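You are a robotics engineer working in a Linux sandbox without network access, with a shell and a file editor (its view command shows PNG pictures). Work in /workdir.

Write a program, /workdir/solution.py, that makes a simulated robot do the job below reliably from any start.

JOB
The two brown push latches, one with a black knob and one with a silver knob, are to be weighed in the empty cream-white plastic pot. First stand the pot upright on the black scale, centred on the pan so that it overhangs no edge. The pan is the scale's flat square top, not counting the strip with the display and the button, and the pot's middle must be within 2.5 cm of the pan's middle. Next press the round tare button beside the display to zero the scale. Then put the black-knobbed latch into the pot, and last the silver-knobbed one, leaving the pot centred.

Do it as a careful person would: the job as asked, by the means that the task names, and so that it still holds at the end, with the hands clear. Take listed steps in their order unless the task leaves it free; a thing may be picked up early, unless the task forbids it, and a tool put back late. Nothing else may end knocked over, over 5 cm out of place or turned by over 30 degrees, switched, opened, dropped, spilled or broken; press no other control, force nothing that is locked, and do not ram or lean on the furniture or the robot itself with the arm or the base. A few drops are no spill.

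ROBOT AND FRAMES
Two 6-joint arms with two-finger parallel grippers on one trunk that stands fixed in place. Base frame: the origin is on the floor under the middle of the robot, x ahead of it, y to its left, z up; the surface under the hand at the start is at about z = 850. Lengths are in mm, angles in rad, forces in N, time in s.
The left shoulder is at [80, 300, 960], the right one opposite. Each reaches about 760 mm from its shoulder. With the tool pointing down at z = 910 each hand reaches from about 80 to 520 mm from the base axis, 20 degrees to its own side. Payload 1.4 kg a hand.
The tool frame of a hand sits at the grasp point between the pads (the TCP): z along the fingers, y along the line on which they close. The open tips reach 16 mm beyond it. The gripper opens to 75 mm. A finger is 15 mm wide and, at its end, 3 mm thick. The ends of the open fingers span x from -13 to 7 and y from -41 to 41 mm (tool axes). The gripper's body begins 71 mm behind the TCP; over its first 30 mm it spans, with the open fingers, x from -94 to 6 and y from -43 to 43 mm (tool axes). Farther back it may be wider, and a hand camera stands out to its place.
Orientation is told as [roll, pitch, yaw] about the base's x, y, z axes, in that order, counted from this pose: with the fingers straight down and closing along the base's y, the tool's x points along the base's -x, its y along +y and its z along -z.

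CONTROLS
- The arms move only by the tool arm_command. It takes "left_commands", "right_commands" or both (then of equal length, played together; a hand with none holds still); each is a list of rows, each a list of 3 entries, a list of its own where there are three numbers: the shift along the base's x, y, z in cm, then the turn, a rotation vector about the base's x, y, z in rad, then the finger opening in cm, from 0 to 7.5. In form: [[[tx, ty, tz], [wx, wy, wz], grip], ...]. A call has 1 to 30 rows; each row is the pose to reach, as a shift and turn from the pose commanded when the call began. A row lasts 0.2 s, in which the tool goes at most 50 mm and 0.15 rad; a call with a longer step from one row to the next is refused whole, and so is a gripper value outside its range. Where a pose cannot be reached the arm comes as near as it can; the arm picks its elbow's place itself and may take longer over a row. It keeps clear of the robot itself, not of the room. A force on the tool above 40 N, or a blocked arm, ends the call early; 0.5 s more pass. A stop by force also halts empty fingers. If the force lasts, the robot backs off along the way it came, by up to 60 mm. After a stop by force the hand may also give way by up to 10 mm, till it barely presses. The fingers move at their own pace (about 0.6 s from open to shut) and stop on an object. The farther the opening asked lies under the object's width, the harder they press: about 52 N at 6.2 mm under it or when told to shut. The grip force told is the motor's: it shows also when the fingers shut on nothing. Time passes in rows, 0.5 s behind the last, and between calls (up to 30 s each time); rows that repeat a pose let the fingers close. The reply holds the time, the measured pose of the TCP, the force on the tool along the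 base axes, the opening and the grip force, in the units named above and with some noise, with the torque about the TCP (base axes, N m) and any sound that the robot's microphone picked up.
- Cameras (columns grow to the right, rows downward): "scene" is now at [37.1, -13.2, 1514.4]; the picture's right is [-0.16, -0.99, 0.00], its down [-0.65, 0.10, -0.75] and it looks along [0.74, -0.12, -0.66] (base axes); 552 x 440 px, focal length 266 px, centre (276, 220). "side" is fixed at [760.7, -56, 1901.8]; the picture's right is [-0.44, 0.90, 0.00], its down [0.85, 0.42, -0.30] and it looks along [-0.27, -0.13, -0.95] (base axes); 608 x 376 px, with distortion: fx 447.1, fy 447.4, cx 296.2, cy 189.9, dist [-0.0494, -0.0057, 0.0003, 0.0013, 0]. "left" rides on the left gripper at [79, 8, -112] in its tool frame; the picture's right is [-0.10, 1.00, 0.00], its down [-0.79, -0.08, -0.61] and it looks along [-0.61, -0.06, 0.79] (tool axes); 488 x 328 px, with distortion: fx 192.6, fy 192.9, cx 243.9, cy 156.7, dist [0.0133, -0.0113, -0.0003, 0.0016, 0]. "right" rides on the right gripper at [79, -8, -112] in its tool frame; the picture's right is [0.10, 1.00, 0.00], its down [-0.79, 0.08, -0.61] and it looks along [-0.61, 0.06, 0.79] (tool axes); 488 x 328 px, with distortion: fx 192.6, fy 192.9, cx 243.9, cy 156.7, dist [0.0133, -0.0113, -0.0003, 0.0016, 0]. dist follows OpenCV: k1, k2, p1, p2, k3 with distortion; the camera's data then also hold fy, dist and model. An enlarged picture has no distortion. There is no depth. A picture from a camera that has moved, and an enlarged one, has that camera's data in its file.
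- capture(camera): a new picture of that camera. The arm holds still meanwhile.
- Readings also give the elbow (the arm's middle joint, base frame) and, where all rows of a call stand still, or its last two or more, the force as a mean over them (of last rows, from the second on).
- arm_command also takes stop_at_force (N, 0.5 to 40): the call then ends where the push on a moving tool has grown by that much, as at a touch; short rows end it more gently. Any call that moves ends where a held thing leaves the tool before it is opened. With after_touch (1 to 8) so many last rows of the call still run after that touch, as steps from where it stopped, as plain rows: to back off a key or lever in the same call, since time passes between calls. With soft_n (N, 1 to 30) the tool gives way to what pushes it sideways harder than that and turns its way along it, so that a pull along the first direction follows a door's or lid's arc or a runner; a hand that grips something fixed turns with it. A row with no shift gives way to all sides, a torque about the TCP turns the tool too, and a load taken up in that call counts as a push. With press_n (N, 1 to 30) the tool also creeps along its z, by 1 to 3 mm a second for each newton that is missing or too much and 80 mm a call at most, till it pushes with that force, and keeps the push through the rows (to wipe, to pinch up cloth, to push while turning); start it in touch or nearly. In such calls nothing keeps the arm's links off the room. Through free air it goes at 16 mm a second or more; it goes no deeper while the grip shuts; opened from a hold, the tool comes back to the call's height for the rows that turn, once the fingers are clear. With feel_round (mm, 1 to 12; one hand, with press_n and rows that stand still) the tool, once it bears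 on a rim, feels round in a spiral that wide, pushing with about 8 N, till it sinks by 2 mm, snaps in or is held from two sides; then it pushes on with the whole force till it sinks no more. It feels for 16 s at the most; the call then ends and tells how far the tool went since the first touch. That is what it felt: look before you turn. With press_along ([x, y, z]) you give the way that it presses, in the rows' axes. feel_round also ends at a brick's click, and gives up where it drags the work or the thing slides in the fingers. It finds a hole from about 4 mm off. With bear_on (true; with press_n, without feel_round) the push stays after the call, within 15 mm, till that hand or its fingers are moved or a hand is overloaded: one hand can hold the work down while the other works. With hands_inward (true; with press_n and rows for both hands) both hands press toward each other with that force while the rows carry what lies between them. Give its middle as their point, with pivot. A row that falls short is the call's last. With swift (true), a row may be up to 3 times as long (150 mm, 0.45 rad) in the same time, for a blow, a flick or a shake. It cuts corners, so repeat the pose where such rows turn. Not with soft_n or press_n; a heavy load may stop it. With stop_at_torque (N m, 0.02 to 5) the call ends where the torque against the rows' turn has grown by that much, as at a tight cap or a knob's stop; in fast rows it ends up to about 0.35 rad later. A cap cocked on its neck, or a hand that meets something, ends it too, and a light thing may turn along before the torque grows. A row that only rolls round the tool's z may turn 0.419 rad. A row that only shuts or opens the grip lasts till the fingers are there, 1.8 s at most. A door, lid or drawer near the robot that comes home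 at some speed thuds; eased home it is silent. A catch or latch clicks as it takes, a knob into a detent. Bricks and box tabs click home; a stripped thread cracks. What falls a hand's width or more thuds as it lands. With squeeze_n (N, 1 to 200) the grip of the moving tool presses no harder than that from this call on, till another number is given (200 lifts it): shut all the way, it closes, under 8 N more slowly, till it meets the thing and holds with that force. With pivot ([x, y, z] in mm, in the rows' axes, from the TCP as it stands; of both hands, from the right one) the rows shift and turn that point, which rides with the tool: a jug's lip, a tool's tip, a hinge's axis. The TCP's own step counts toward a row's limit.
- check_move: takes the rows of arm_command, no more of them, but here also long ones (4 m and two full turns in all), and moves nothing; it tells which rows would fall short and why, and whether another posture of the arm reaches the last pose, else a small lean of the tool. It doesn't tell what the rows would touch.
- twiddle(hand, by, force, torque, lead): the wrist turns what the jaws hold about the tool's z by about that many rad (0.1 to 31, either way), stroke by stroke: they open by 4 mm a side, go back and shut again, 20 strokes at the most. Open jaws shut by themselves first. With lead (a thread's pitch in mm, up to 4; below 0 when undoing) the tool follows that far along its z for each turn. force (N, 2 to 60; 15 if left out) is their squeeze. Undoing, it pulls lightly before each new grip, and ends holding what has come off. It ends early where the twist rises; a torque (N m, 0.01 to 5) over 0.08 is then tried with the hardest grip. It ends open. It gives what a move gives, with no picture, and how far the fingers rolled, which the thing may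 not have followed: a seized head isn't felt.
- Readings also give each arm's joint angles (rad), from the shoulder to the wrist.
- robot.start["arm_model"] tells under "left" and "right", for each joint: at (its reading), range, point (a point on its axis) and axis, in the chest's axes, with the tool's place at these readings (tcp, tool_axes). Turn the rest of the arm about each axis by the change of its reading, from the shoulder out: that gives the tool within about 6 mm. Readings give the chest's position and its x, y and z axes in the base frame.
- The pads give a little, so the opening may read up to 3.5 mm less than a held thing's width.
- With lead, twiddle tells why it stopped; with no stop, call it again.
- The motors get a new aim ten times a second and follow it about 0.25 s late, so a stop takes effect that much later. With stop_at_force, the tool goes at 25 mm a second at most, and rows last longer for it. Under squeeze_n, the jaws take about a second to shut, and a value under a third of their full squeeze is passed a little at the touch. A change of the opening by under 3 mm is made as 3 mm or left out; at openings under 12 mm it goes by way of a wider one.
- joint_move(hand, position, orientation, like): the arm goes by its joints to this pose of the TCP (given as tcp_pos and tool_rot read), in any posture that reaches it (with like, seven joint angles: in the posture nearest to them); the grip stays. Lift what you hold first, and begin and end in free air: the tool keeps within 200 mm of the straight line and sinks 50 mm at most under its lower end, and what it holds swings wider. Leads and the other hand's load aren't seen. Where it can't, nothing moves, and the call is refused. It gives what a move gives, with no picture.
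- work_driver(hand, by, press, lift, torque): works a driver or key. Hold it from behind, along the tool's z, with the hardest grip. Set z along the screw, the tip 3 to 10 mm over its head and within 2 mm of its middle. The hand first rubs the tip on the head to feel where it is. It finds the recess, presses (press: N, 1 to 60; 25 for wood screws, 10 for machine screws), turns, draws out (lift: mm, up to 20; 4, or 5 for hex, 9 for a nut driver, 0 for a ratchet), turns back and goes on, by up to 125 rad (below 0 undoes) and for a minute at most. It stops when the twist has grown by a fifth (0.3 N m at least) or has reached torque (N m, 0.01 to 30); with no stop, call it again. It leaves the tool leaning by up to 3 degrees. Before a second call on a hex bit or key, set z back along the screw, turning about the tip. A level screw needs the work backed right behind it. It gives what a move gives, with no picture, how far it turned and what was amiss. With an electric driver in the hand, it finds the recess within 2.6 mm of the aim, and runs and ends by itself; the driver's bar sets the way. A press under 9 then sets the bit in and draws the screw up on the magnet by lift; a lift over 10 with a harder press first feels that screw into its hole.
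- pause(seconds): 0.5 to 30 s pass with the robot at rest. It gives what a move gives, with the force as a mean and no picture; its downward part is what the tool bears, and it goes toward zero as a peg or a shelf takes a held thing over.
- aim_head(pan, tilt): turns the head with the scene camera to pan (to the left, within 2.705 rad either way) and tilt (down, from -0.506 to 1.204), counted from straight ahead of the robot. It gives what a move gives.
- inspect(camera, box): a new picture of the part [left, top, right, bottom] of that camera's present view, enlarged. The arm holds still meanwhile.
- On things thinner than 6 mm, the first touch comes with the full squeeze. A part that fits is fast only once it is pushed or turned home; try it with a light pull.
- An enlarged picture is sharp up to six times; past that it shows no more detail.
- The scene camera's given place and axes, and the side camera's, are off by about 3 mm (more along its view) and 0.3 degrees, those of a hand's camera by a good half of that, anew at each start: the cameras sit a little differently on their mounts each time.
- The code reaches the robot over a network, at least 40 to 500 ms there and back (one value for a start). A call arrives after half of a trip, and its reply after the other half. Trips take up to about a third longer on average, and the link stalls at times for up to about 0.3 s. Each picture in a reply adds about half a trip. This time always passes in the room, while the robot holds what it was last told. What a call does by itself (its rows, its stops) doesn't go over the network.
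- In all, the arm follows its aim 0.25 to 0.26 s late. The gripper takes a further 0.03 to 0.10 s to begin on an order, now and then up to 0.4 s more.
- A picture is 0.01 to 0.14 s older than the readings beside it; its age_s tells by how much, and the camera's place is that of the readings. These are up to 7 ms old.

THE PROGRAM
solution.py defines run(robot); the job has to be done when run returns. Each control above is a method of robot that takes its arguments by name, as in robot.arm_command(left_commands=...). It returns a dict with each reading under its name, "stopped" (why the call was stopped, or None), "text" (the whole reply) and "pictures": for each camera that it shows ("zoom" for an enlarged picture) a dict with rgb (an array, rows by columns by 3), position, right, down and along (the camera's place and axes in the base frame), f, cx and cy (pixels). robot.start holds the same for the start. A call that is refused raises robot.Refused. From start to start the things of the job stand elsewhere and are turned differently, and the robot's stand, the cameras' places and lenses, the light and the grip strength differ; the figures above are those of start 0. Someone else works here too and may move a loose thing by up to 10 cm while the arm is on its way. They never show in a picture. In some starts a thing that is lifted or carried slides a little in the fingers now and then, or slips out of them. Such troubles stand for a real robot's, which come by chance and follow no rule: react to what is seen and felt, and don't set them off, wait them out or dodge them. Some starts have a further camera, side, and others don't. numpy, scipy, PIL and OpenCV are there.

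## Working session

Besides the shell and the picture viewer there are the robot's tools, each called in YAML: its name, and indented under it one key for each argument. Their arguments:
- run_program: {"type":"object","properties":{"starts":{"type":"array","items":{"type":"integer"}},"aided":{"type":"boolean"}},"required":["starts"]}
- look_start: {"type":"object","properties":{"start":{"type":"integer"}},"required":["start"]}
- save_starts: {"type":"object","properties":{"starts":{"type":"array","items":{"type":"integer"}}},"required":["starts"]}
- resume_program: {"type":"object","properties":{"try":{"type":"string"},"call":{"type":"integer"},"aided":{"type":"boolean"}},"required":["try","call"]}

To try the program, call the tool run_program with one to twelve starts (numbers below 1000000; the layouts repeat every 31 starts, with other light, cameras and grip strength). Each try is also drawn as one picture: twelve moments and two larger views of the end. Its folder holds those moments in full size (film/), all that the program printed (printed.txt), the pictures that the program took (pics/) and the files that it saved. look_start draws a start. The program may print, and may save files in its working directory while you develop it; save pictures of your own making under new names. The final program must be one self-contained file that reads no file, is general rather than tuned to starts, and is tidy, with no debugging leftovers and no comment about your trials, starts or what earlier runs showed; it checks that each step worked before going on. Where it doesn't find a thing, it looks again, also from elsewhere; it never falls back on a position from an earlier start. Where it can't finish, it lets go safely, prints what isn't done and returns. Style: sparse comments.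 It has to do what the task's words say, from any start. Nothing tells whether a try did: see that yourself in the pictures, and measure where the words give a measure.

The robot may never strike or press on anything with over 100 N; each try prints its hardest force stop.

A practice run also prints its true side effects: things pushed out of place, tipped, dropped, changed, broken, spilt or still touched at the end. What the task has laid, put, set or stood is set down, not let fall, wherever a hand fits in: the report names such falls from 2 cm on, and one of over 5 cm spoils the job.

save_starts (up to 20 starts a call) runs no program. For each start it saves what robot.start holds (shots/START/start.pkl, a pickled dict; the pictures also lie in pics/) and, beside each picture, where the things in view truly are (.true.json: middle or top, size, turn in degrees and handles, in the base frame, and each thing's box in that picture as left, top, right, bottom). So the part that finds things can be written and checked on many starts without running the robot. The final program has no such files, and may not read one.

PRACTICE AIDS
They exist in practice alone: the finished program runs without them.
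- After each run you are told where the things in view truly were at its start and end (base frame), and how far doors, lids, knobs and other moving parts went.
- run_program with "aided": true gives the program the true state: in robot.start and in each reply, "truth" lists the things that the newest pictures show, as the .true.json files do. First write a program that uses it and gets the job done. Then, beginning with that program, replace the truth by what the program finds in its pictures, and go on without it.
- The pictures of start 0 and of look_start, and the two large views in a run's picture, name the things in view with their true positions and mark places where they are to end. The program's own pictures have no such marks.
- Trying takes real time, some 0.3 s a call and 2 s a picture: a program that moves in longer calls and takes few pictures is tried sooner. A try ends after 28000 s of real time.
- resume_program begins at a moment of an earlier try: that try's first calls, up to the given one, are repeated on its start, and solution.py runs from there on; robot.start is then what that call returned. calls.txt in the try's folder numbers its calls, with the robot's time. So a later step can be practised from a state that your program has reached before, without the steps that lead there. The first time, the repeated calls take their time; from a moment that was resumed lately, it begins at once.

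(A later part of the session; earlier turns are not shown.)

```bash
cd /workdir; cat > summ.py <<'E'
import pickle, json, glob, os, sys
def truth(s):
    th={}
    for f in sorted(glob.glob(f'shots/{s}/pics/*.true.json')):
        for t in json.load(open(f))['things']:
            c=t.get('centre') or t.get('top')
            th[(t['name'],tuple(c) if c else None)]=t
    return list(th.values())
if __name__=='__main__':
  for s in range(40):
    d=pickle.load(open(f'shots/{s}/start.pkl','rb'))
    print('==',s,list(d['pictures']),d['head pan, tilt'],d['chest position'],d['left_tcp_pos'],d['right_tcp_pos'],d['pictures']['scene']['rgb'].shape,d['pictures']['scene']['f'], d['pictures']['left']['f'])
    for t in sorted(truth(s),key=lambda t:t['name']):
        print('   ',t['name'],t.get('centre') or t.get('top'),t.get('size'),t.get('yaw'),t.get('tilt',''))
E
python3 summ.py | head -330
```

```text
== 0 ['scene', 'right', 'left', 'side'] [-0.157, 0.721] [0.0, 0.0, 960.0] [397.6, 299.8, 886.0] [394.1, -299.3, 885.1] (440, 552, 3) 265.8 192.6
    charging socket [690.0, -347.0, 875.0] [38.0, 38.0, 50.0] 0.0 0
    lining carpet piece [602.0, -682.0, 851.0] None None 
    parts scale [520.0, -197.0, 859.0] [170.0, 220.0, 18.0] -90.0 0
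    parts scale pan [538.0, -197.0, 868.0] [146.0, 140.0] -90.0 
    parts scale tare button [434.0, -252.0, 869.0] None None 
    plastic pot [594.0, 83.0, 900.0] [98.0, 96.0, 100.0] -139.0 0
    push latch [497.0, -425.0, 865.0] [62.0, 34.0, 30.0] -30.0 0
    push latch [670.0, -503.0, 865.0] [62.0, 34.0, 30.0] 157.0 0
== 1 ['scene', 'right', 'left', 'side'] [0.267, 0.864] [0.1, -0.3, 960.1] [303.0, 297.9, 889.8] [397.3, -303.3, 884.3] (440, 552, 3) 275.7 192.6
    charging socket [690.0, -101.0, 875.0] [38.0, 38.0, 50.0] 0.0 0
    parts scale [520.0, 49.0, 859.0] [170.0, 220.0, 18.0] -90.0 0
    parts scale pan [538.0, 49.0, 868.0] [146.0, 140.0] -90.0 
    parts scale tare button [434.0, -6.0, 869.0] None None 
    plastic pot [518.0, 294.0, 900.0] [98.0, 96.0, 100.0] 58.0 0
    push latch [432.0, -138.0, 865.0] [62.0, 34.0, 30.0] -68.0 0
    push latch [559.0, -164.0, 865.0] [62.0, 34.0, 30.0] -96.0 0
== 2 ['scene', 'right', 'left', 'side'] [-0.483, 0.778] [-0.1, 0.0, 959.9] [399.4, 302.6, 885.6] [397.1, -300.5, 884.4] (440, 552, 3) 260.1 192.6
    charging socket [740.0, -340.0, 875.0] [38.0, 38.0, 50.0] 0.0 0
    parts scale [570.0, -190.0, 859.0] [170.0, 220.0, 18.0] -90.0 0
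    parts scale pan [588.0, -190.0, 868.0] [146.0, 140.0] -90.0 
    parts scale tare button [484.0, -245.0, 869.0] None None 
    plastic pot [629.0, -21.0, 900.0] [98.0, 96.0, 100.0] 33.0 0
    push latch [440.0, -386.0, 865.0] [62.0, 34.0, 30.0] 8.0 0
    push latch [676.0, -508.0, 865.0] [62.0, 34.0, 30.0] 124.0 0
    van curtain [580.0, 649.0, 851.0] None None 
== 3 ['scene', 'right', 'left', 'side'] [-0.264, 0.677] [-0.1, -0.1, 960.1] [397.5, 299.0, 886.3] [397.7, -302.7, 884.2] (440, 552, 3) 240.6 192.6
    charging socket [740.0, -286.0, 875.0] [38.0, 38.0, 50.0] 0.0 0
    parts scale [570.0, -136.0, 859.0] [170.0, 220.0, 18.0] -90.0 0
    parts scale pan [588.0, -136.0, 868.0] [146.0, 140.0] -90.0 
    parts scale tare button [484.0, -191.0, 869.0] None None 
    plastic pot [591.0, 49.0, 900.0] [98.0, 96.0, 100.0] 87.0 0
    push latch [549.0, -296.0, 865.0] [62.0, 34.0, 30.0] -124.0 0
    push latch [603.0, -396.0, 865.0] [62.0, 34.0, 30.0] -45.0 0
    van curtain [580.0, 699.0, 851.0] None None 
== 4 ['scene', 'right', 'left', 'side'] [-0.028, 0.941] [-0.1, -0.0, 960.0] [305.7, 300.5, 884.8] [397.6, -303.1, 884.4] (440, 552, 3) 212.5 192.6
    charging socket [699.0, -150.0, 875.0] [38.0, 38.0, 50.0] 0.0 0
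    parts scale [529.0, 0.0, 859.0] [170.0, 220.0, 18.0] -90.0 0
    parts scale pan [547.0, 0.0, 868.0] [146.0, 140.0] -90.0 
    parts scale tare button [443.0, -55.0, 869.0] None None 
    plastic pot [444.0, 200.0, 900.0] [98.0, 96.0, 100.0] -68.0 0
    push latch [499.0, -170.0, 865.0] [62.0, 34.0, 30.0] -175.0 0
    push latch [547.0, -326.0, 865.0] [62.0, 34.0, 30.0] 47.0 0
== 5 ['scene', 'right', 'left', 'side'] [-0.129, 0.836] [0.1, 0.1, 960.0] [396.7, 303.1, 885.3] [398.7, -302.8, 884.8] (440, 552, 3) 218.3 192.6
    charging socket [740.0, -254.0, 875.0] [38.0, 38.0, 50.0] 0.0 0
    parts scale [570.0, -104.0, 859.0] [170.0, 220.0, 18.0] -90.0 0
    parts scale pan [588.0, -104.0, 868.0] [146.0, 140.0] -90.0 
    parts scale tare button [484.0, -159.0, 869.0] None None 
    plastic pot [439.0, 170.0, 900.0] [98.0, 96.0, 100.0] 31.0 0
    push latch [427.0, -215.0, 865.0] [62.0, 34.0, 30.0] 85.0 0
    push latch [601.0, -383.0, 865.0] [62.0, 34.0, 30.0] 130.0 0
    van curtain [580.0, 699.0, 851.0] None None 
== 6 ['scene', 'right', 'left', 'side'] [-0.033, 0.997] [-0.2, -0.0, 960.0] [397.8, 302.4, 885.1] [397.6, -303.1, 884.5] (440, 552, 3) 285.0 192.6
    charging socket [795.0, -200.0, 875.0] [38.0, 38.0, 50.0] 0.0 0
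    parts scale [625.0, -50.0, 859.0] [170.0, 220.0, 18.0] -90.0 0
    parts scale pan [643.0, -50.0, 868.0] [146.0, 140.0] -90.0 
    parts scale tare button [539.0, -105.0, 869.0] None None 
    plastic pot [551.0, 177.0, 900.0] [98.0, 96.0, 100.0] 22.0 0
    push latch [615.0, -211.0, 865.0] [62.0, 34.0, 30.0] -135.0 0
    push latch [644.0, -358.0, 865.0] [62.0, 34.0, 30.0] 174.0 0
    van curtain [580.0, 699.0, 851.0] None None 
== 7 ['scene', 'right', 'left', 'side'] [-0.052, 0.833] [0.0, -0.0, 959.8] [398.3, 298.6, 885.7] [396.7, -301.6, 884.3] (440, 552, 3) 217.6 192.6
    charging socket [740.0, -401.0, 875.0] [38.0, 38.0, 50.0] 0.0 0
    parts scale [570.0, -251.0, 859.0] [170.0, 220.0, 18.0] -90.0 0
    parts scale pan [588.0, -251.0, 868.0] [146.0, 140.0] -90.0 
    parts scale tare button [484.0, -306.0, 869.0] None None 
    plastic pot [474.0, 73.0, 900.0] [98.0, 96.0, 100.0] 102.0 0
    push latch [464.0, -407.0, 865.0] [62.0, 34.0, 30.0] -86.0 0
    push latch [706.0, -548.0, 865.0] [62.0, 34.0, 30.0] -25.0 0
    van curtain [580.0, 649.0, 851.0] None None 
== 8 ['scene', 'right', 'left', 'side'] [-0.311, 0.974] [0.1, 0.2, 959.9] [398.2, 300.6, 885.2] [396.4, -300.7, 884.5] (440, 552, 3) 241.5 192.6
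    charging socket [790.0, -313.0, 875.0] [38.0, 38.0, 50.0] 0.0 0
    parts scale [620.0, -163.0, 859.0] [170.0, 220.0, 18.0] -90.0 0
    parts scale pan [638.0, -163.0, 868.0] [146.0, 140.0] -90.0 
    parts scale tare button [534.0, -218.0, 869.0] None None 
    plastic pot [536.0, 86.0, 900.0] [98.0, 96.0, 100.0] -95.0 0
    push latch [526.0, -346.0, 865.0] [62.0, 34.0, 30.0] -56.0 0
    push latch [615.0, -394.0, 865.0] [62.0, 34.0, 30.0] -33.0 0
== 9 ['scene', 'right', 'left', 'side'] [0.103, 0.75] [0.0, -0.2, 960.1] [307.1, 300.2, 885.3] [399.1, -297.4, 884.4] (440, 552, 3) 244.7 192.6
    charging socket [685.0, -150.0, 875.0] [38.0, 38.0, 50.0] 0.0 0
    parts scale [515.0, 0.0, 859.0] [170.0, 220.0, 18.0] -90.0 0
    parts scale pan [533.0, 0.0, 868.0] [146.0, 140.0] -90.0 
    parts scale tare button [429.0, -55.0, 869.0] None None 
    plastic pot [469.0, 242.0, 900.0] [98.0, 96.0, 100.0] 48.0 0
    push latch [452.0, -151.0, 865.0] [62.0, 34.0, 30.0] 43.0 0
    push latch [519.0, -264.0, 865.0] [62.0, 34.0, 30.0] 73.0 0
== 10 ['scene', 'right', 'left', 'side'] [0.099, 0.822] [0.0, -0.1, 960.0] [397.0, 300.6, 885.0] [397.8, -297.3, 884.2] (440, 552, 3) 277.1 192.6
    charging socket [690.0, -166.0, 875.0] [38.0, 38.0, 50.0] 0.0 0
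    parts scale [520.0, -16.0, 859.0] [170.0, 220.0, 18.0] -90.0 0
    parts scale pan [538.0, -16.0, 868.0] [146.0, 140.0] -90.0 
    parts scale tare button [434.0, -71.0, 869.0] None None 
    plastic pot [572.0, 206.0, 900.0] [98.0, 96.0, 100.0] 64.0 0
    push latch [368.0, -118.0, 865.0] [62.0, 34.0, 30.0] -113.0 0
    push latch [589.0, -263.0, 865.0] [62.0, 34.0, 30.0] -39.0 0
    van curtain [530.0, 699.0, 851.0] None None 
== 11 ['scene', 'right', 'left', 'side'] [-0.162, 1.026] [0.0, -0.1, 960.1] [398.6, 297.8, 886.4] [397.4, -302.0, 884.2] (440, 552, 3) 216.6 192.6
    charging socket [698.0, -250.0, 875.0] [38.0, 38.0, 50.0] 0.0 0
    parts scale [528.0, -100.0, 859.0] [170.0, 220.0, 18.0] -90.0 0
    parts scale pan [546.0, -100.0, 868.0] [146.0, 140.0] -90.0 
    parts scale tare button [442.0, -155.0, 869.0] None None 
    plastic pot [464.0, 104.0, 900.0] [98.0, 96.0, 100.0] -49.0 0
    push latch [486.0, -266.0, 865.0] [62.0, 34.0, 30.0] -143.0 0
    push latch [674.0, -410.0, 865.0] [62.0, 34.0, 30.0] -136.0 0
    van curtain [630.0, 649.0, 851.0] None None 
== 12 ['scene', 'right', 'left', 'side'] [-0.014, 0.677] [-0.0, -0.0, 960.2] [398.2, 301.6, 885.3] [397.3, -302.8, 884.5] (440, 552, 3) 240.1 192.6
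    charging socket [740.0, -289.0, 875.0] [38.0, 38.0, 50.0] 0.0 0
    parts scale [570.0, -139.0, 859.0] [170.0, 220.0, 18.0] -90.0 0
    parts scale pan [588.0, -139.0, 868.0] [146.0, 140.0] -90.0 
    parts scale tare button [484.0, -194.0, 869.0] None None 
    plastic pot [609.0, 116.0, 900.0] [98.0, 96.0, 100.0] 66.0 0
    push latch [510.0, -319.0, 865.0] [62.0, 34.0, 30.0] -69.0 0
    push latch [593.0, -391.0, 865.0] [62.0, 34.0, 30.0] -135.0 0
    van curtain [580.0, 699.0, 851.0] None None 
== 13 ['scene', 'right', 'left', 'side'] [0.119, 0.73] [0.0, -0.0, 960.0] [308.9, 300.4, 886.2] [398.0, -302.7, 884.6] (440, 552, 3) 265.9 192.6
    charging socket [690.0, -88.0, 875.0] [38.0, 38.0, 50.0] 0.0 0
    parts scale [520.0, 62.0, 859.0] [170.0, 220.0, 18.0] -90.0 0
    parts scale pan [538.0, 62.0, 868.0] [146.0, 140.0] -90.0 
    parts scale tare button [434.0, 7.0, 869.0] None None 
    plastic pot [523.0, 260.0, 900.0] [98.0, 96.0, 100.0] 170.0 0
    push latch [470.0, -89.0, 865.0] [62.0, 34.0, 30.0] 142.0 0
    push latch [527.0, -179.0, 865.0] [62.0, 34.0, 30.0] -112.0 0
== 14 ['scene', 'right', 'left', 'side'] [-0.017, 0.679] [0.1, -0.1, 960.0] [398.4, 297.4, 885.9] [395.2, -300.4, 884.8] (440, 552, 3) 282.3 192.6
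    charging socket [790.0, -248.0, 875.0] [38.0, 38.0, 50.0] 0.0 0
    parts scale [620.0, -98.0, 859.0] [170.0, 220.0, 18.0] -90.0 0
    parts scale pan [638.0, -98.0, 868.0] [146.0, 140.0] -90.0 
    parts scale tare button [534.0, -153.0, 869.0] None None 
    plastic pot [557.0, 230.0, 900.0] [98.0, 96.0, 100.0] 52.0 0
    push latch [569.0, -348.0, 865.0] [62.0, 34.0, 30.0] -23.0 0
    push latch [659.0, -386.0, 865.0] [62.0, 34.0, 30.0] 150.0 0
== 15 ['scene', 'right', 'left', 'side'] [-0.134, 0.838] [0.0, 0.1, 959.9] [397.9, 297.6, 885.8] [305.7, -298.9, 884.4] (440, 552, 3) 262.2 192.6
    charging socket [623.0, -250.0, 875.0] [38.0, 38.0, 50.0] 0.0 0
    parts scale [453.0, -100.0, 859.0] [170.0, 220.0, 18.0] -90.0 0
    parts scale pan [471.0, -100.0, 868.0] [146.0, 140.0] -90.0 
    parts scale tare button [367.0, -155.0, 869.0] None None 
    plastic pot [430.0, 111.0, 900.0] [98.0, 96.0, 100.0] -175.0 0
    push latch [357.0, -256.0, 865.0] [62.0, 34.0, 30.0] 178.0 0
    push latch [411.0, -362.0, 865.0] [62.0, 34.0, 30.0] -124.0 0
    van curtain [530.0, 649.0, 851.0] None None 
== 16 ['scene', 'right', 'left', 'side'] [-0.237, 1.065] [0.0, 0.0, 960.0] [306.7, 297.8, 885.7] [307.6, -301.3, 884.5] (440, 552, 3) 207.3 192.6
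    charging socket [690.0, -254.0, 875.0] [38.0, 38.0, 50.0] 0.0 0
    parts scale [520.0, -104.0, 859.0] [170.0, 220.0, 18.0] -90.0 0
    parts scale pan [538.0, -104.0, 868.0] [146.0, 140.0] -90.0 
    parts scale tare button [434.0, -159.0, 869.0] None None 
    plastic pot [440.0, 200.0, 900.0] [98.0, 96.0, 100.0] 22.0 0
    push latch [420.0, -272.0, 865.0] [62.0, 34.0, 30.0] -52.0 0
    push latch [615.0, -381.0, 865.0] [62.0, 34.0, 30.0] 124.0 0
== 17 ['scene', 'right', 'left', 'side'] [0.129, 0.859] [0.0, -0.0, 960.0] [304.3, 299.3, 884.4] [396.7, -297.9, 884.6] (440, 552, 3) 269.8 192.6
    charging socket [690.0, -139.0, 875.0] [38.0, 38.0, 50.0] 0.0 0
    parts scale [520.0, 11.0, 859.0] [170.0, 220.0, 18.0] -90.0 0
    parts scale pan [538.0, 11.0, 868.0] [146.0, 140.0] -90.0 
    parts scale tare button [434.0, -44.0, 869.0] None None 
    plastic pot [457.0, 251.0, 900.0] [98.0, 96.0, 100.0] 104.0 0
    push latch [411.0, -120.0, 865.0] [62.0, 34.0, 30.0] -22.0 0
    push latch [624.0, -270.0, 865.0] [62.0, 34.0, 30.0] -136.0 0
== 18 ['scene', 'right', 'left', 'side'] [0.073, 0.817] [0.0, -0.1, 959.9] [306.0, 302.7, 884.3] [396.6, -297.1, 884.2] (440, 552, 3) 285.3 192.6
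    charging socket [785.0, -100.0, 875.0] [38.0, 38.0, 50.0] 0.0 0
    lining carpet piece [652.0, -632.0, 851.0] None None 
    parts scale [615.0, 50.0, 859.0] [170.0, 220.0, 18.0] -90.0 0
    parts scale pan [633.0, 50.0, 868.0] [146.0, 140.0] -90.0 
    parts scale tare button [529.0, -5.0, 869.0] None None 
    plastic pot [534.0, 235.0, 900.0] [98.0, 96.0, 100.0] -152.0 0
    push latch [451.0, -133.0, 865.0] [62.0, 34.0, 30.0] 13.0 0
    push latch [662.0, -243.0, 865.0] [62.0, 34.0, 30.0] 23.0 0
== 19 ['scene', 'right', 'left', 'side'] [-0.061, 0.988] [0.1, 0.0, 960.0] [396.7, 303.1, 885.5] [307.0, -301.4, 884.7] (440, 552, 3) 249.2 192.6
    charging socket [740.0, -316.0, 875.0] [38.0, 38.0, 50.0] 0.0 0
    parts scale [570.0, -166.0, 859.0] [170.0, 220.0, 18.0] -90.0 0
    parts scale pan [588.0, -166.0, 868.0] [146.0, 140.0] -90.0 
    parts scale tare button [484.0, -221.0, 869.0] None None 
    plastic pot [555.0, 127.0, 900.0] [98.0, 96.0, 100.0] 58.0 0
    push latch [416.0, -255.0, 865.0] [62.0, 34.0, 30.0] -123.0 0
    push latch [587.0, -395.0, 865.0] [62.0, 34.0, 30.0] 20.0 0
== 20 ['scene', 'right', 'left', 'side'] [0.251, 0.885] [0.0, -0.2, 960.0] [308.2, 300.3, 886.2] [397.5, -300.4, 885.4] (440, 552, 3) 280.9 192.6
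    charging socket [740.0, -142.0, 875.0] [38.0, 38.0, 50.0] 0.0 0
    parts scale [570.0, 8.0, 859.0] [170.0, 220.0, 18.0] -90.0 0
    parts scale pan [588.0, 8.0, 868.0] [146.0, 140.0] -90.0 
    parts scale tare button [484.0, -47.0, 869.0] None None 
    plastic pot [472.0, 284.0, 900.0] [98.0, 96.0, 100.0] -87.0 0
    push latch [418.0, -175.0, 865.0] [62.0, 34.0, 30.0] -51.0 0
    push latch [736.0, -229.0, 865.0] [62.0, 34.0, 30.0] 151.0 0
    van curtain [580.0, 599.0, 851.0] None None 
== 21 ['scene', 'right', 'left', 'side'] [-0.15, 1.023] [-0.0, 0.1, 960.1] [397.6, 301.5, 886.3] [396.4, -300.2, 884.2] (440, 552, 3) 211.1 192.6
    charging socket [740.0, -289.0, 875.0] [38.0, 38.0, 50.0] 0.0 0
    parts scale [570.0, -139.0, 859.0] [170.0, 220.0, 18.0] -90.0 0
    parts scale pan [588.0, -139.0, 868.0] [146.0, 140.0] -90.0 
    parts scale tare button [484.0, -194.0, 869.0] None None 
    plastic pot [539.0, 88.0, 900.0] [98.0, 96.0, 100.0] -172.0 0
    push latch [557.0, -303.0, 865.0] [62.0, 34.0, 30.0] -173.0 0
    push latch [576.0, -378.0, 865.0] [62.0, 34.0, 30.0] 120.0 0
== 22 ['scene', 'right', 'left', 'side'] [0.131, 0.99] [-0.0, 0.1, 960.0] [303.0, 559.0, 886.3] [396.0, -302.4, 884.3] (440, 552, 3) 273.6 192.6
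    charging socket [690.0, -118.0, 875.0] [38.0, 38.0, 50.0] 0.0 0
    parts scale [520.0, 32.0, 859.0] [170.0, 220.0, 18.0] -90.0 0
    parts scale pan [538.0, 32.0, 868.0] [146.0, 140.0] -90.0 
    parts scale tare button [434.0, -23.0, 869.0] None None 
    plastic pot [532.0, 354.0, 900.0] [98.0, 96.0, 100.0] -145.0 0
    push latch [337.0, -172.0, 865.0] [62.0, 34.0, 30.0] -23.0 0
    push latch [472.0, -244.0, 865.0] [62.0, 34.0, 30.0] 169.0 0
    van curtain [530.0, 699.0, 851.0] None None 
== 23 ['scene', 'right', 'left', 'side'] [-0.037, 0.85] [-0.0, -0.2, 959.9] [398.5, 301.2, 885.4] [398.2, -303.3, 884.3] (440, 552, 3) 265.4 192.6
    charging socket [740.0, -253.0, 875.0] [38.0, 38.0, 50.0] 0.0 0
    parts scale [570.0, -103.0, 859.0] [170.0, 220.0, 18.0] -90.0 0
    parts scale pan [588.0, -103.0, 868.0] [146.0, 140.0] -90.0 
    parts scale tare button [484.0, -158.0, 869.0] None None 
    plastic pot [590.0, 149.0, 900.0] [98.0, 96.0, 100.0] -155.0 0
    push latch [558.0, -230.0, 865.0] [62.0, 34.0, 30.0] -27.0 0
    push latch [700.0, -398.0, 865.0] [62.0, 34.0, 30.0] -9.0 0
    van curtain [580.0, 699.0, 851.0] None None 
== 24 ['scene', 'right', 'left', 'side'] [-0.024, 0.764] [0.0, -0.0, 960.0] [396.2, 296.9, 886.4] [399.1, -299.8, 884.9] (440, 552, 3) 241.4 192.6
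    charging socket [740.0, -252.0, 875.0] [38.0, 38.0, 50.0] 0.0 0
    parts scale [570.0, -102.0, 859.0] [170.0, 220.0, 18.0] -90.0 0
    parts scale pan [588.0, -102.0, 868.0] [146.0, 140.0] -90.0 
    parts scale tare button [484.0, -157.0, 869.0] None None 
    plastic pot [447.0, 165.0, 900.0] [98.0, 96.0, 100.0] 67.0 0
    push latch [504.0, -333.0, 865.0] [62.0, 34.0, 30.0] -123.0 0
    push latch [659.0, -435.0, 865.0] [62.0, 34.0, 30.0] -170.0 0
    van curtain [580.0, 699.0, 851.0] None None 
== 25 ['scene', 'right', 'left', 'side'] [0.037, 1.059] [-0.1, 0.0, 960.0] [318.7, 545.0, 888.1] [398.0, -303.1, 884.5] (440, 552, 3) 211.3 192.6
    charging socket [740.0, -167.0, 875.0] [38.0, 38.0, 50.0] 0.0 0
    parts scale [570.0, -17.0, 859.0] [170.0, 220.0, 18.0] -90.0 0
    parts scale pan [588.0, -17.0, 868.0] [146.0, 140.0] -90.0 
    parts scale tare button [484.0, -72.0, 869.0] None None 
    plastic pot [579.0, 330.0, 900.0] [98.0, 96.0, 100.0] 4.0 0
    push latch [535.0, -167.0, 865.0] [62.0, 34.0, 30.0] -89.0 0
    push latch [580.0, -249.0, 865.0] [62.0, 34.0, 30.0] -106.0 0
    van curtain [580.0, 699.0, 851.0] None None 
== 26 ['scene', 'right', 'left', 'side'] [0.007, 1.073] [0.1, -0.0, 959.9] [307.0, 300.9, 885.1] [398.7, -303.1, 884.5] (440, 552, 3) 209.7 192.6
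    charging socket [740.0, -245.0, 875.0] [38.0, 38.0, 50.0] 0.0 0
    parts scale [570.0, -95.0, 859.0] [170.0, 220.0, 18.0] -90.0 0
    parts scale pan [588.0, -95.0, 868.0] [146.0, 140.0] -90.0 
    parts scale tare button [484.0, -150.0, 869.0] None None 
    plastic pot [510.0, 231.0, 900.0] [98.0, 96.0, 100.0] 77.0 0
    push latch [470.0, -263.0, 865.0] [62.0, 34.0, 30.0] 43.0 0
    push latch [726.0, -345.0, 865.0] [62.0, 34.0, 30.0] -116.0 0
== 27 ['scene', 'right', 'left', 'side'] [0.365, 0.942] [0.1, -0.0, 959.9] [265.6, 586.7, 888.3] [398.0, -302.7, 884.6] (440, 552, 3) 226.0 192.6
    charging socket [740.0, -25.0, 875.0] [38.0, 38.0, 50.0] 0.0 0
    parts scale pan [588.0, 125.0, 868.0] [146.0, 140.0] -90.0 
    parts scale tare button [484.0, 70.0, 869.0] None None 
    plastic pot [448.0, 317.0, 900.0] [98.0, 96.0, 100.0] 134.0 0
    push latch [470.0, -19.0, 865.0] [62.0, 34.0, 30.0] -44.0 0
    push latch [603.0, -51.0, 865.0] [62.0, 34.0, 30.0] -167.0 0
    van curtain [580.0, 699.0, 851.0] None None 
== 28 ['scene', 'right', 'left', 'side'] [-0.016, 0.869] [-0.1, 0.0, 959.9] [394.1, 299.3, 891.1] [397.8, -297.6, 884.4] (440, 552, 3) 243.2 192.6
    parts scale [669.0, -50.0, 859.0] [170.0, 220.0, 18.0] -90.0 0
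    parts scale pan [687.0, -50.0, 868.0] [146.0, 140.0] -90.0 
    parts scale tare button [583.0, -105.0, 869.0] None None 
    plastic pot [576.0, 195.0, 900.0] [98.0, 96.0, 100.0] -50.0 0
    push latch [512.0, -248.0, 865.0] [62.0, 34.0, 30.0] -72.0 0
    push latch [687.0, -337.0, 865.0] [62.0, 34.0, 30.0] -127.0 0
    van curtain [580.0, 699.0, 851.0] None None 
== 29 ['scene', 'right', 'left', 'side'] [0.136, 0.887] [0.0, 0.1, 960.0] [307.1, 299.7, 884.9] [397.3, -299.8, 884.3] (440, 552, 3) 214.2 192.6
    lining carpet piece [752.0, -532.0, 851.0] None None 
    parts scale [670.0, 45.0, 859.0] [170.0, 220.0, 18.0] -90.0 0
    parts scale pan [688.0, 45.0, 868.0] [146.0, 140.0] -90.0 
    parts scale tare button [584.0, -10.0, 869.0] None None 
    plastic pot [502.0, 271.0, 900.0] [98.0, 96.0, 100.0] -89.0 0
    push latch [521.0, -85.0, 865.0] [62.0, 34.0, 30.0] -39.0 0
    push latch [666.0, -280.0, 865.0] [62.0, 34.0, 30.0] 15.0 0
== 30 ['scene', 'right', 'left', 'side'] [0.033, 0.962] [0.0, 0.2, 960.0] [396.9, 300.1, 885.4] [399.0, -301.9, 884.5] (440, 552, 3) 243.5 192.6
    parts scale [670.0, -38.0, 859.0] [170.0, 220.0, 18.0] -90.0 0
    parts scale pan [688.0, -38.0, 868.0] [146.0, 140.0] -90.0 
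    parts scale tare button [584.0, -93.0, 869.0] None None 
    plastic pot [556.0, 259.0, 900.0] [98.0, 96.0, 100.0] -78.0 0
    push latch [485.0, -187.0, 865.0] [62.0, 34.0, 30.0] -96.0 0
    push latch [663.0, -326.0, 865.0] [62.0, 34.0, 30.0] 12.0 0
    van curtain [680.0, 599.0, 851.0] None None 
== 31 ['scene', 'right', 'left', 'side'] [-0.267, 0.658] [-0.0, 0.0, 960.0] [397.4, 299.7, 886.3] [394.0, -299.3, 885.1] (440, 552, 3) 260.4 192.6
    charging socket [690.0, -347.0, 875.0] [38.0, 38.0, 50.0] 0.0 0
    lining carpet piece [602.0, -682.0, 851.0] None None 
    parts scale [520.0, -197.0, 859.0] [170.0, 220.0, 18.0] -90.0 0
    parts scale pan [538.0, -197.0, 868.0] [146.0, 140.0] -90.0 
    parts scale tare button [434.0, -252.0, 869.0] None None 
    plastic pot [594.0, 83.0, 900.0] [98.0, 96.0, 100.0] -139.0 0
    push latch [497.0, -425.0, 865.0] [62.0, 34.0, 30.0] -30.0 0
    push latch [670.0, -503.0, 865.0] [62.0, 34.0, 30.0] 157.0 0
== 32 ['scene', 'right', 'left', 'side'] [-0.024, 1.035] [-0.1, -0.4, 959.9] [302.9, 298.0, 889.6] [397.9, -298.3, 884.2] (440, 552, 3) 218.8 192.6
    charging socket [690.0, -101.0, 875.0] [38.0, 38.0, 50.0] 0.0 0
    parts scale [520.0, 49.0, 859.0] [170.0, 220.0, 18.0] -90.0 0
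    parts scale pan [538.0, 49.0, 868.0] [146.0, 140.0] -90.0 
    parts scale tare button [434.0, -6.0, 869.0] None None 
    plastic pot [518.0, 294.0, 900.0] [98.0, 96.0, 100.0] 58.0 0
    push latch [432.0, -138.0, 865.0] [62.0, 34.0, 30.0] -68.0 0
    push latch [559.0, -164.0, 865.0] [62.0, 34.0, 30.0] -96.0 0
== 33 ['scene', 'right', 'left', 'side'] [-0.197, 0.693] [0.2, 0.0, 960.0] [399.0, 299.3, 884.9] [396.8, -300.4, 884.7] (440, 552, 3) 264.0 192.6
    charging socket [740.0, -340.0, 875.0] [38.0, 38.0, 50.0] 0.0 0
    parts scale [570.0, -190.0, 859.0] [170.0, 220.0, 18.0] -90.0 0
    parts scale pan [588.0, -190.0, 868.0] [146.0, 140.0] -90.0 
    parts scale tare button [484.0, -245.0, 869.0] None None 
    plastic pot [629.0, -21.0, 900.0] [98.0, 96.0, 100.0] 33.0 0
    push latch [440.0, -386.0, 865.0] [62.0, 34.0, 30.0] 8.0 0
    push latch [676.0, -508.0, 865.0] [62.0, 34.0, 30.0] 124.0 0
    van curtain [580.0, 649.0, 851.0] None None 
== 34 ['scene', 'right', 'left', 'side'] [-0.396, 0.763] [-0.1, -0.0, 960.1] [396.9, 297.6, 885.5] [397.9, -302.8, 884.5] (440, 552, 3) 265.0 192.6
    charging socket [740.0, -286.0, 875.0] [38.0, 38.0, 50.0] 0.0 0
    parts scale [570.0, -136.0, 859.0] [170.0, 220.0, 18.0] -90.0 0
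    parts scale pan [588.0, -136.0, 868.0] [146.0, 140.0] -90.0 
    parts scale tare button [484.0, -191.0, 869.0] None None 
    plastic pot [591.0, 49.0, 900.0] [98.0, 96.0, 100.0] 87.0 0
    push latch [549.0, -296.0, 865.0] [62.0, 34.0, 30.0] -124.0 0
    push latch [603.0, -396.0, 865.0] [62.0, 34.0, 30.0] -45.0 0
    van curtain [580.0, 699.0, 851.0] None None 
== 35 ['scene', 'right', 'left', 'side'] [0.07, 0.96] [0.0, -0.1, 959.9] [305.7, 300.4, 885.2] [397.3, -300.5, 884.7] (440, 552, 3) 276.7 192.6
    charging socket [699.0, -150.0, 875.0] [38.0, 38.0, 50.0] 0.0 0
    parts scale [529.0, 0.0, 859.0] [170.0, 220.0, 18.0] -90.0 0
    parts scale pan [547.0, 0.0, 868.0] [146.0, 140.0] -90.0 
    parts scale tare button [443.0, -55.0, 869.0] None None 
    plastic pot [444.0, 200.0, 900.0] [98.0, 96.0, 100.0] -68.0 0
    push latch [499.0, -170.0, 865.0] [62.0, 34.0, 30.0] -175.0 0
    push latch [547.0, -326.0, 865.0] [62.0, 34.0, 30.0] 47.0 0
== 36 ['scene', 'right', 'left', 'side'] [-0.117, 0.974] [-0.0, 0.0, 960.0] [396.9, 301.0, 885.6] [398.3, -302.0, 884.8] (440, 552, 3) 208.0 192.6
    charging socket [740.0, -254.0, 875.0] [38.0, 38.0, 50.0] 0.0 0
    parts scale [570.0, -104.0, 859.0] [170.0, 220.0, 18.0] -90.0 0
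    parts scale pan [588.0, -104.0, 868.0] [146.0, 140.0] -90.0 
    parts scale tare button [484.0, -159.0, 869.0] None None 
    plastic pot [439.0, 170.0, 900.0] [98.0, 96.0, 100.0] 31.0 0
    push latch [427.0, -215.0, 865.0] [62.0, 34.0, 30.0] 85.0 0
    push latch [601.0, -383.0, 865.0] [62.0, 34.0, 30.0] 130.0 0
    van curtain [580.0, 699.0, 851.0] None None 
== 37 ['scene', 'right', 'left', 'side'] [-0.154, 1.004] [-0.1, -0.1, 960.0] [397.9, 296.9, 886.7] [397.9, -300.2, 885.5] (440, 552, 3) 268.5 192.6
    charging socket [795.0, -200.0, 875.0] [38.0, 38.0, 50.0] 0.0 0
    parts scale [625.0, -50.0, 859.0] [170.0, 220.0, 18.0] -90.0 0
    parts scale pan [643.0, -50.0, 868.0] [146.0, 140.0] -90.0 
    parts scale tare button [539.0, -105.0, 869.0] None None 
    plastic pot [551.0, 177.0, 900.0] [98.0, 96.0, 100.0] 22.0 0
    push latch [615.0, -211.0, 865.0] [62.0, 34.0, 30.0] -135.0 0
    push latch [644.0, -358.0, 865.0] [62.0, 34.0, 30.0] 174.0 0
    van curtain [580.0, 699.0, 851.0] None None 
== 38 ['scene', 'right', 'left', 'side'] [-0.136, 0.997] [-0.0, 0.0, 960.0] [398.0, 298.8, 885.5] [396.9, -300.5, 884.8] (440, 552, 3) 248.3 192.6
    charging socket [740.0, -401.0, 875.0] [38.0, 38.0, 50.0] 0.0 0
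    parts scale [570.0, -251.0, 859.0] [170.0, 220.0, 18.0] -90.0 0
    parts scale pan [588.0, -251.0, 868.0] [146.0, 140.0] -90.0 
    parts scale tare button [484.0, -306.0, 869.0] None None Exception ignored on flushing sys.stdout:
BrokenPipeError: [Errno 32] Broken pipe
```

```bash
cd /workdir; mkdir -p v; cat > mont.py <<'E'
import sys, cv2, numpy as np
def mont(files, out, cols, scale=1.0, labels=None):
    ims=[cv2.imread(f) if isinstance(f,str) else f for f in files]
    h=max(i.shape[0] for i in ims); w=max(i.shape[1] for i in ims)
    rows=(len(ims)+cols-1)//cols
    M=np.zeros((rows*h,cols*w,3),np.uint8)
    for k,i in enumerate(ims):
        i=i.copy()
        if labels: cv2.putText(i,str(labels[k]),(3,16),0,0.55,(0,255,255),2)
        M[k//cols*h:k//cols*h+i.shape[0],k%cols*w:k%cols*w+i.shape[1]]=i
    if scale!=1: M=cv2.resize(M,None,fx=scale,fy=scale,interpolation=cv2.INTER_AREA if scale<1 else cv2.INTER_CUBIC)
    cv2.imwrite(out,M)
if __name__=='__main__':
    mont(sys.argv[4:],sys.argv[1],int(sys.argv[2]),float(sys.argv[3]),[f.split('/')[-1] for f in sys.argv[4:]])
E
python3 - <<'E'
from mont import mont
mont([f'shots/{s}/pics/000_scene.png' for s in range(9)],'v/a.png',3,1,list(range(9)))
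mont([f'shots/{s}/pics/000_side.png' for s in range(9)],'v/b.png',3,1,list(range(9)))
E
```

```text
(no output)
```

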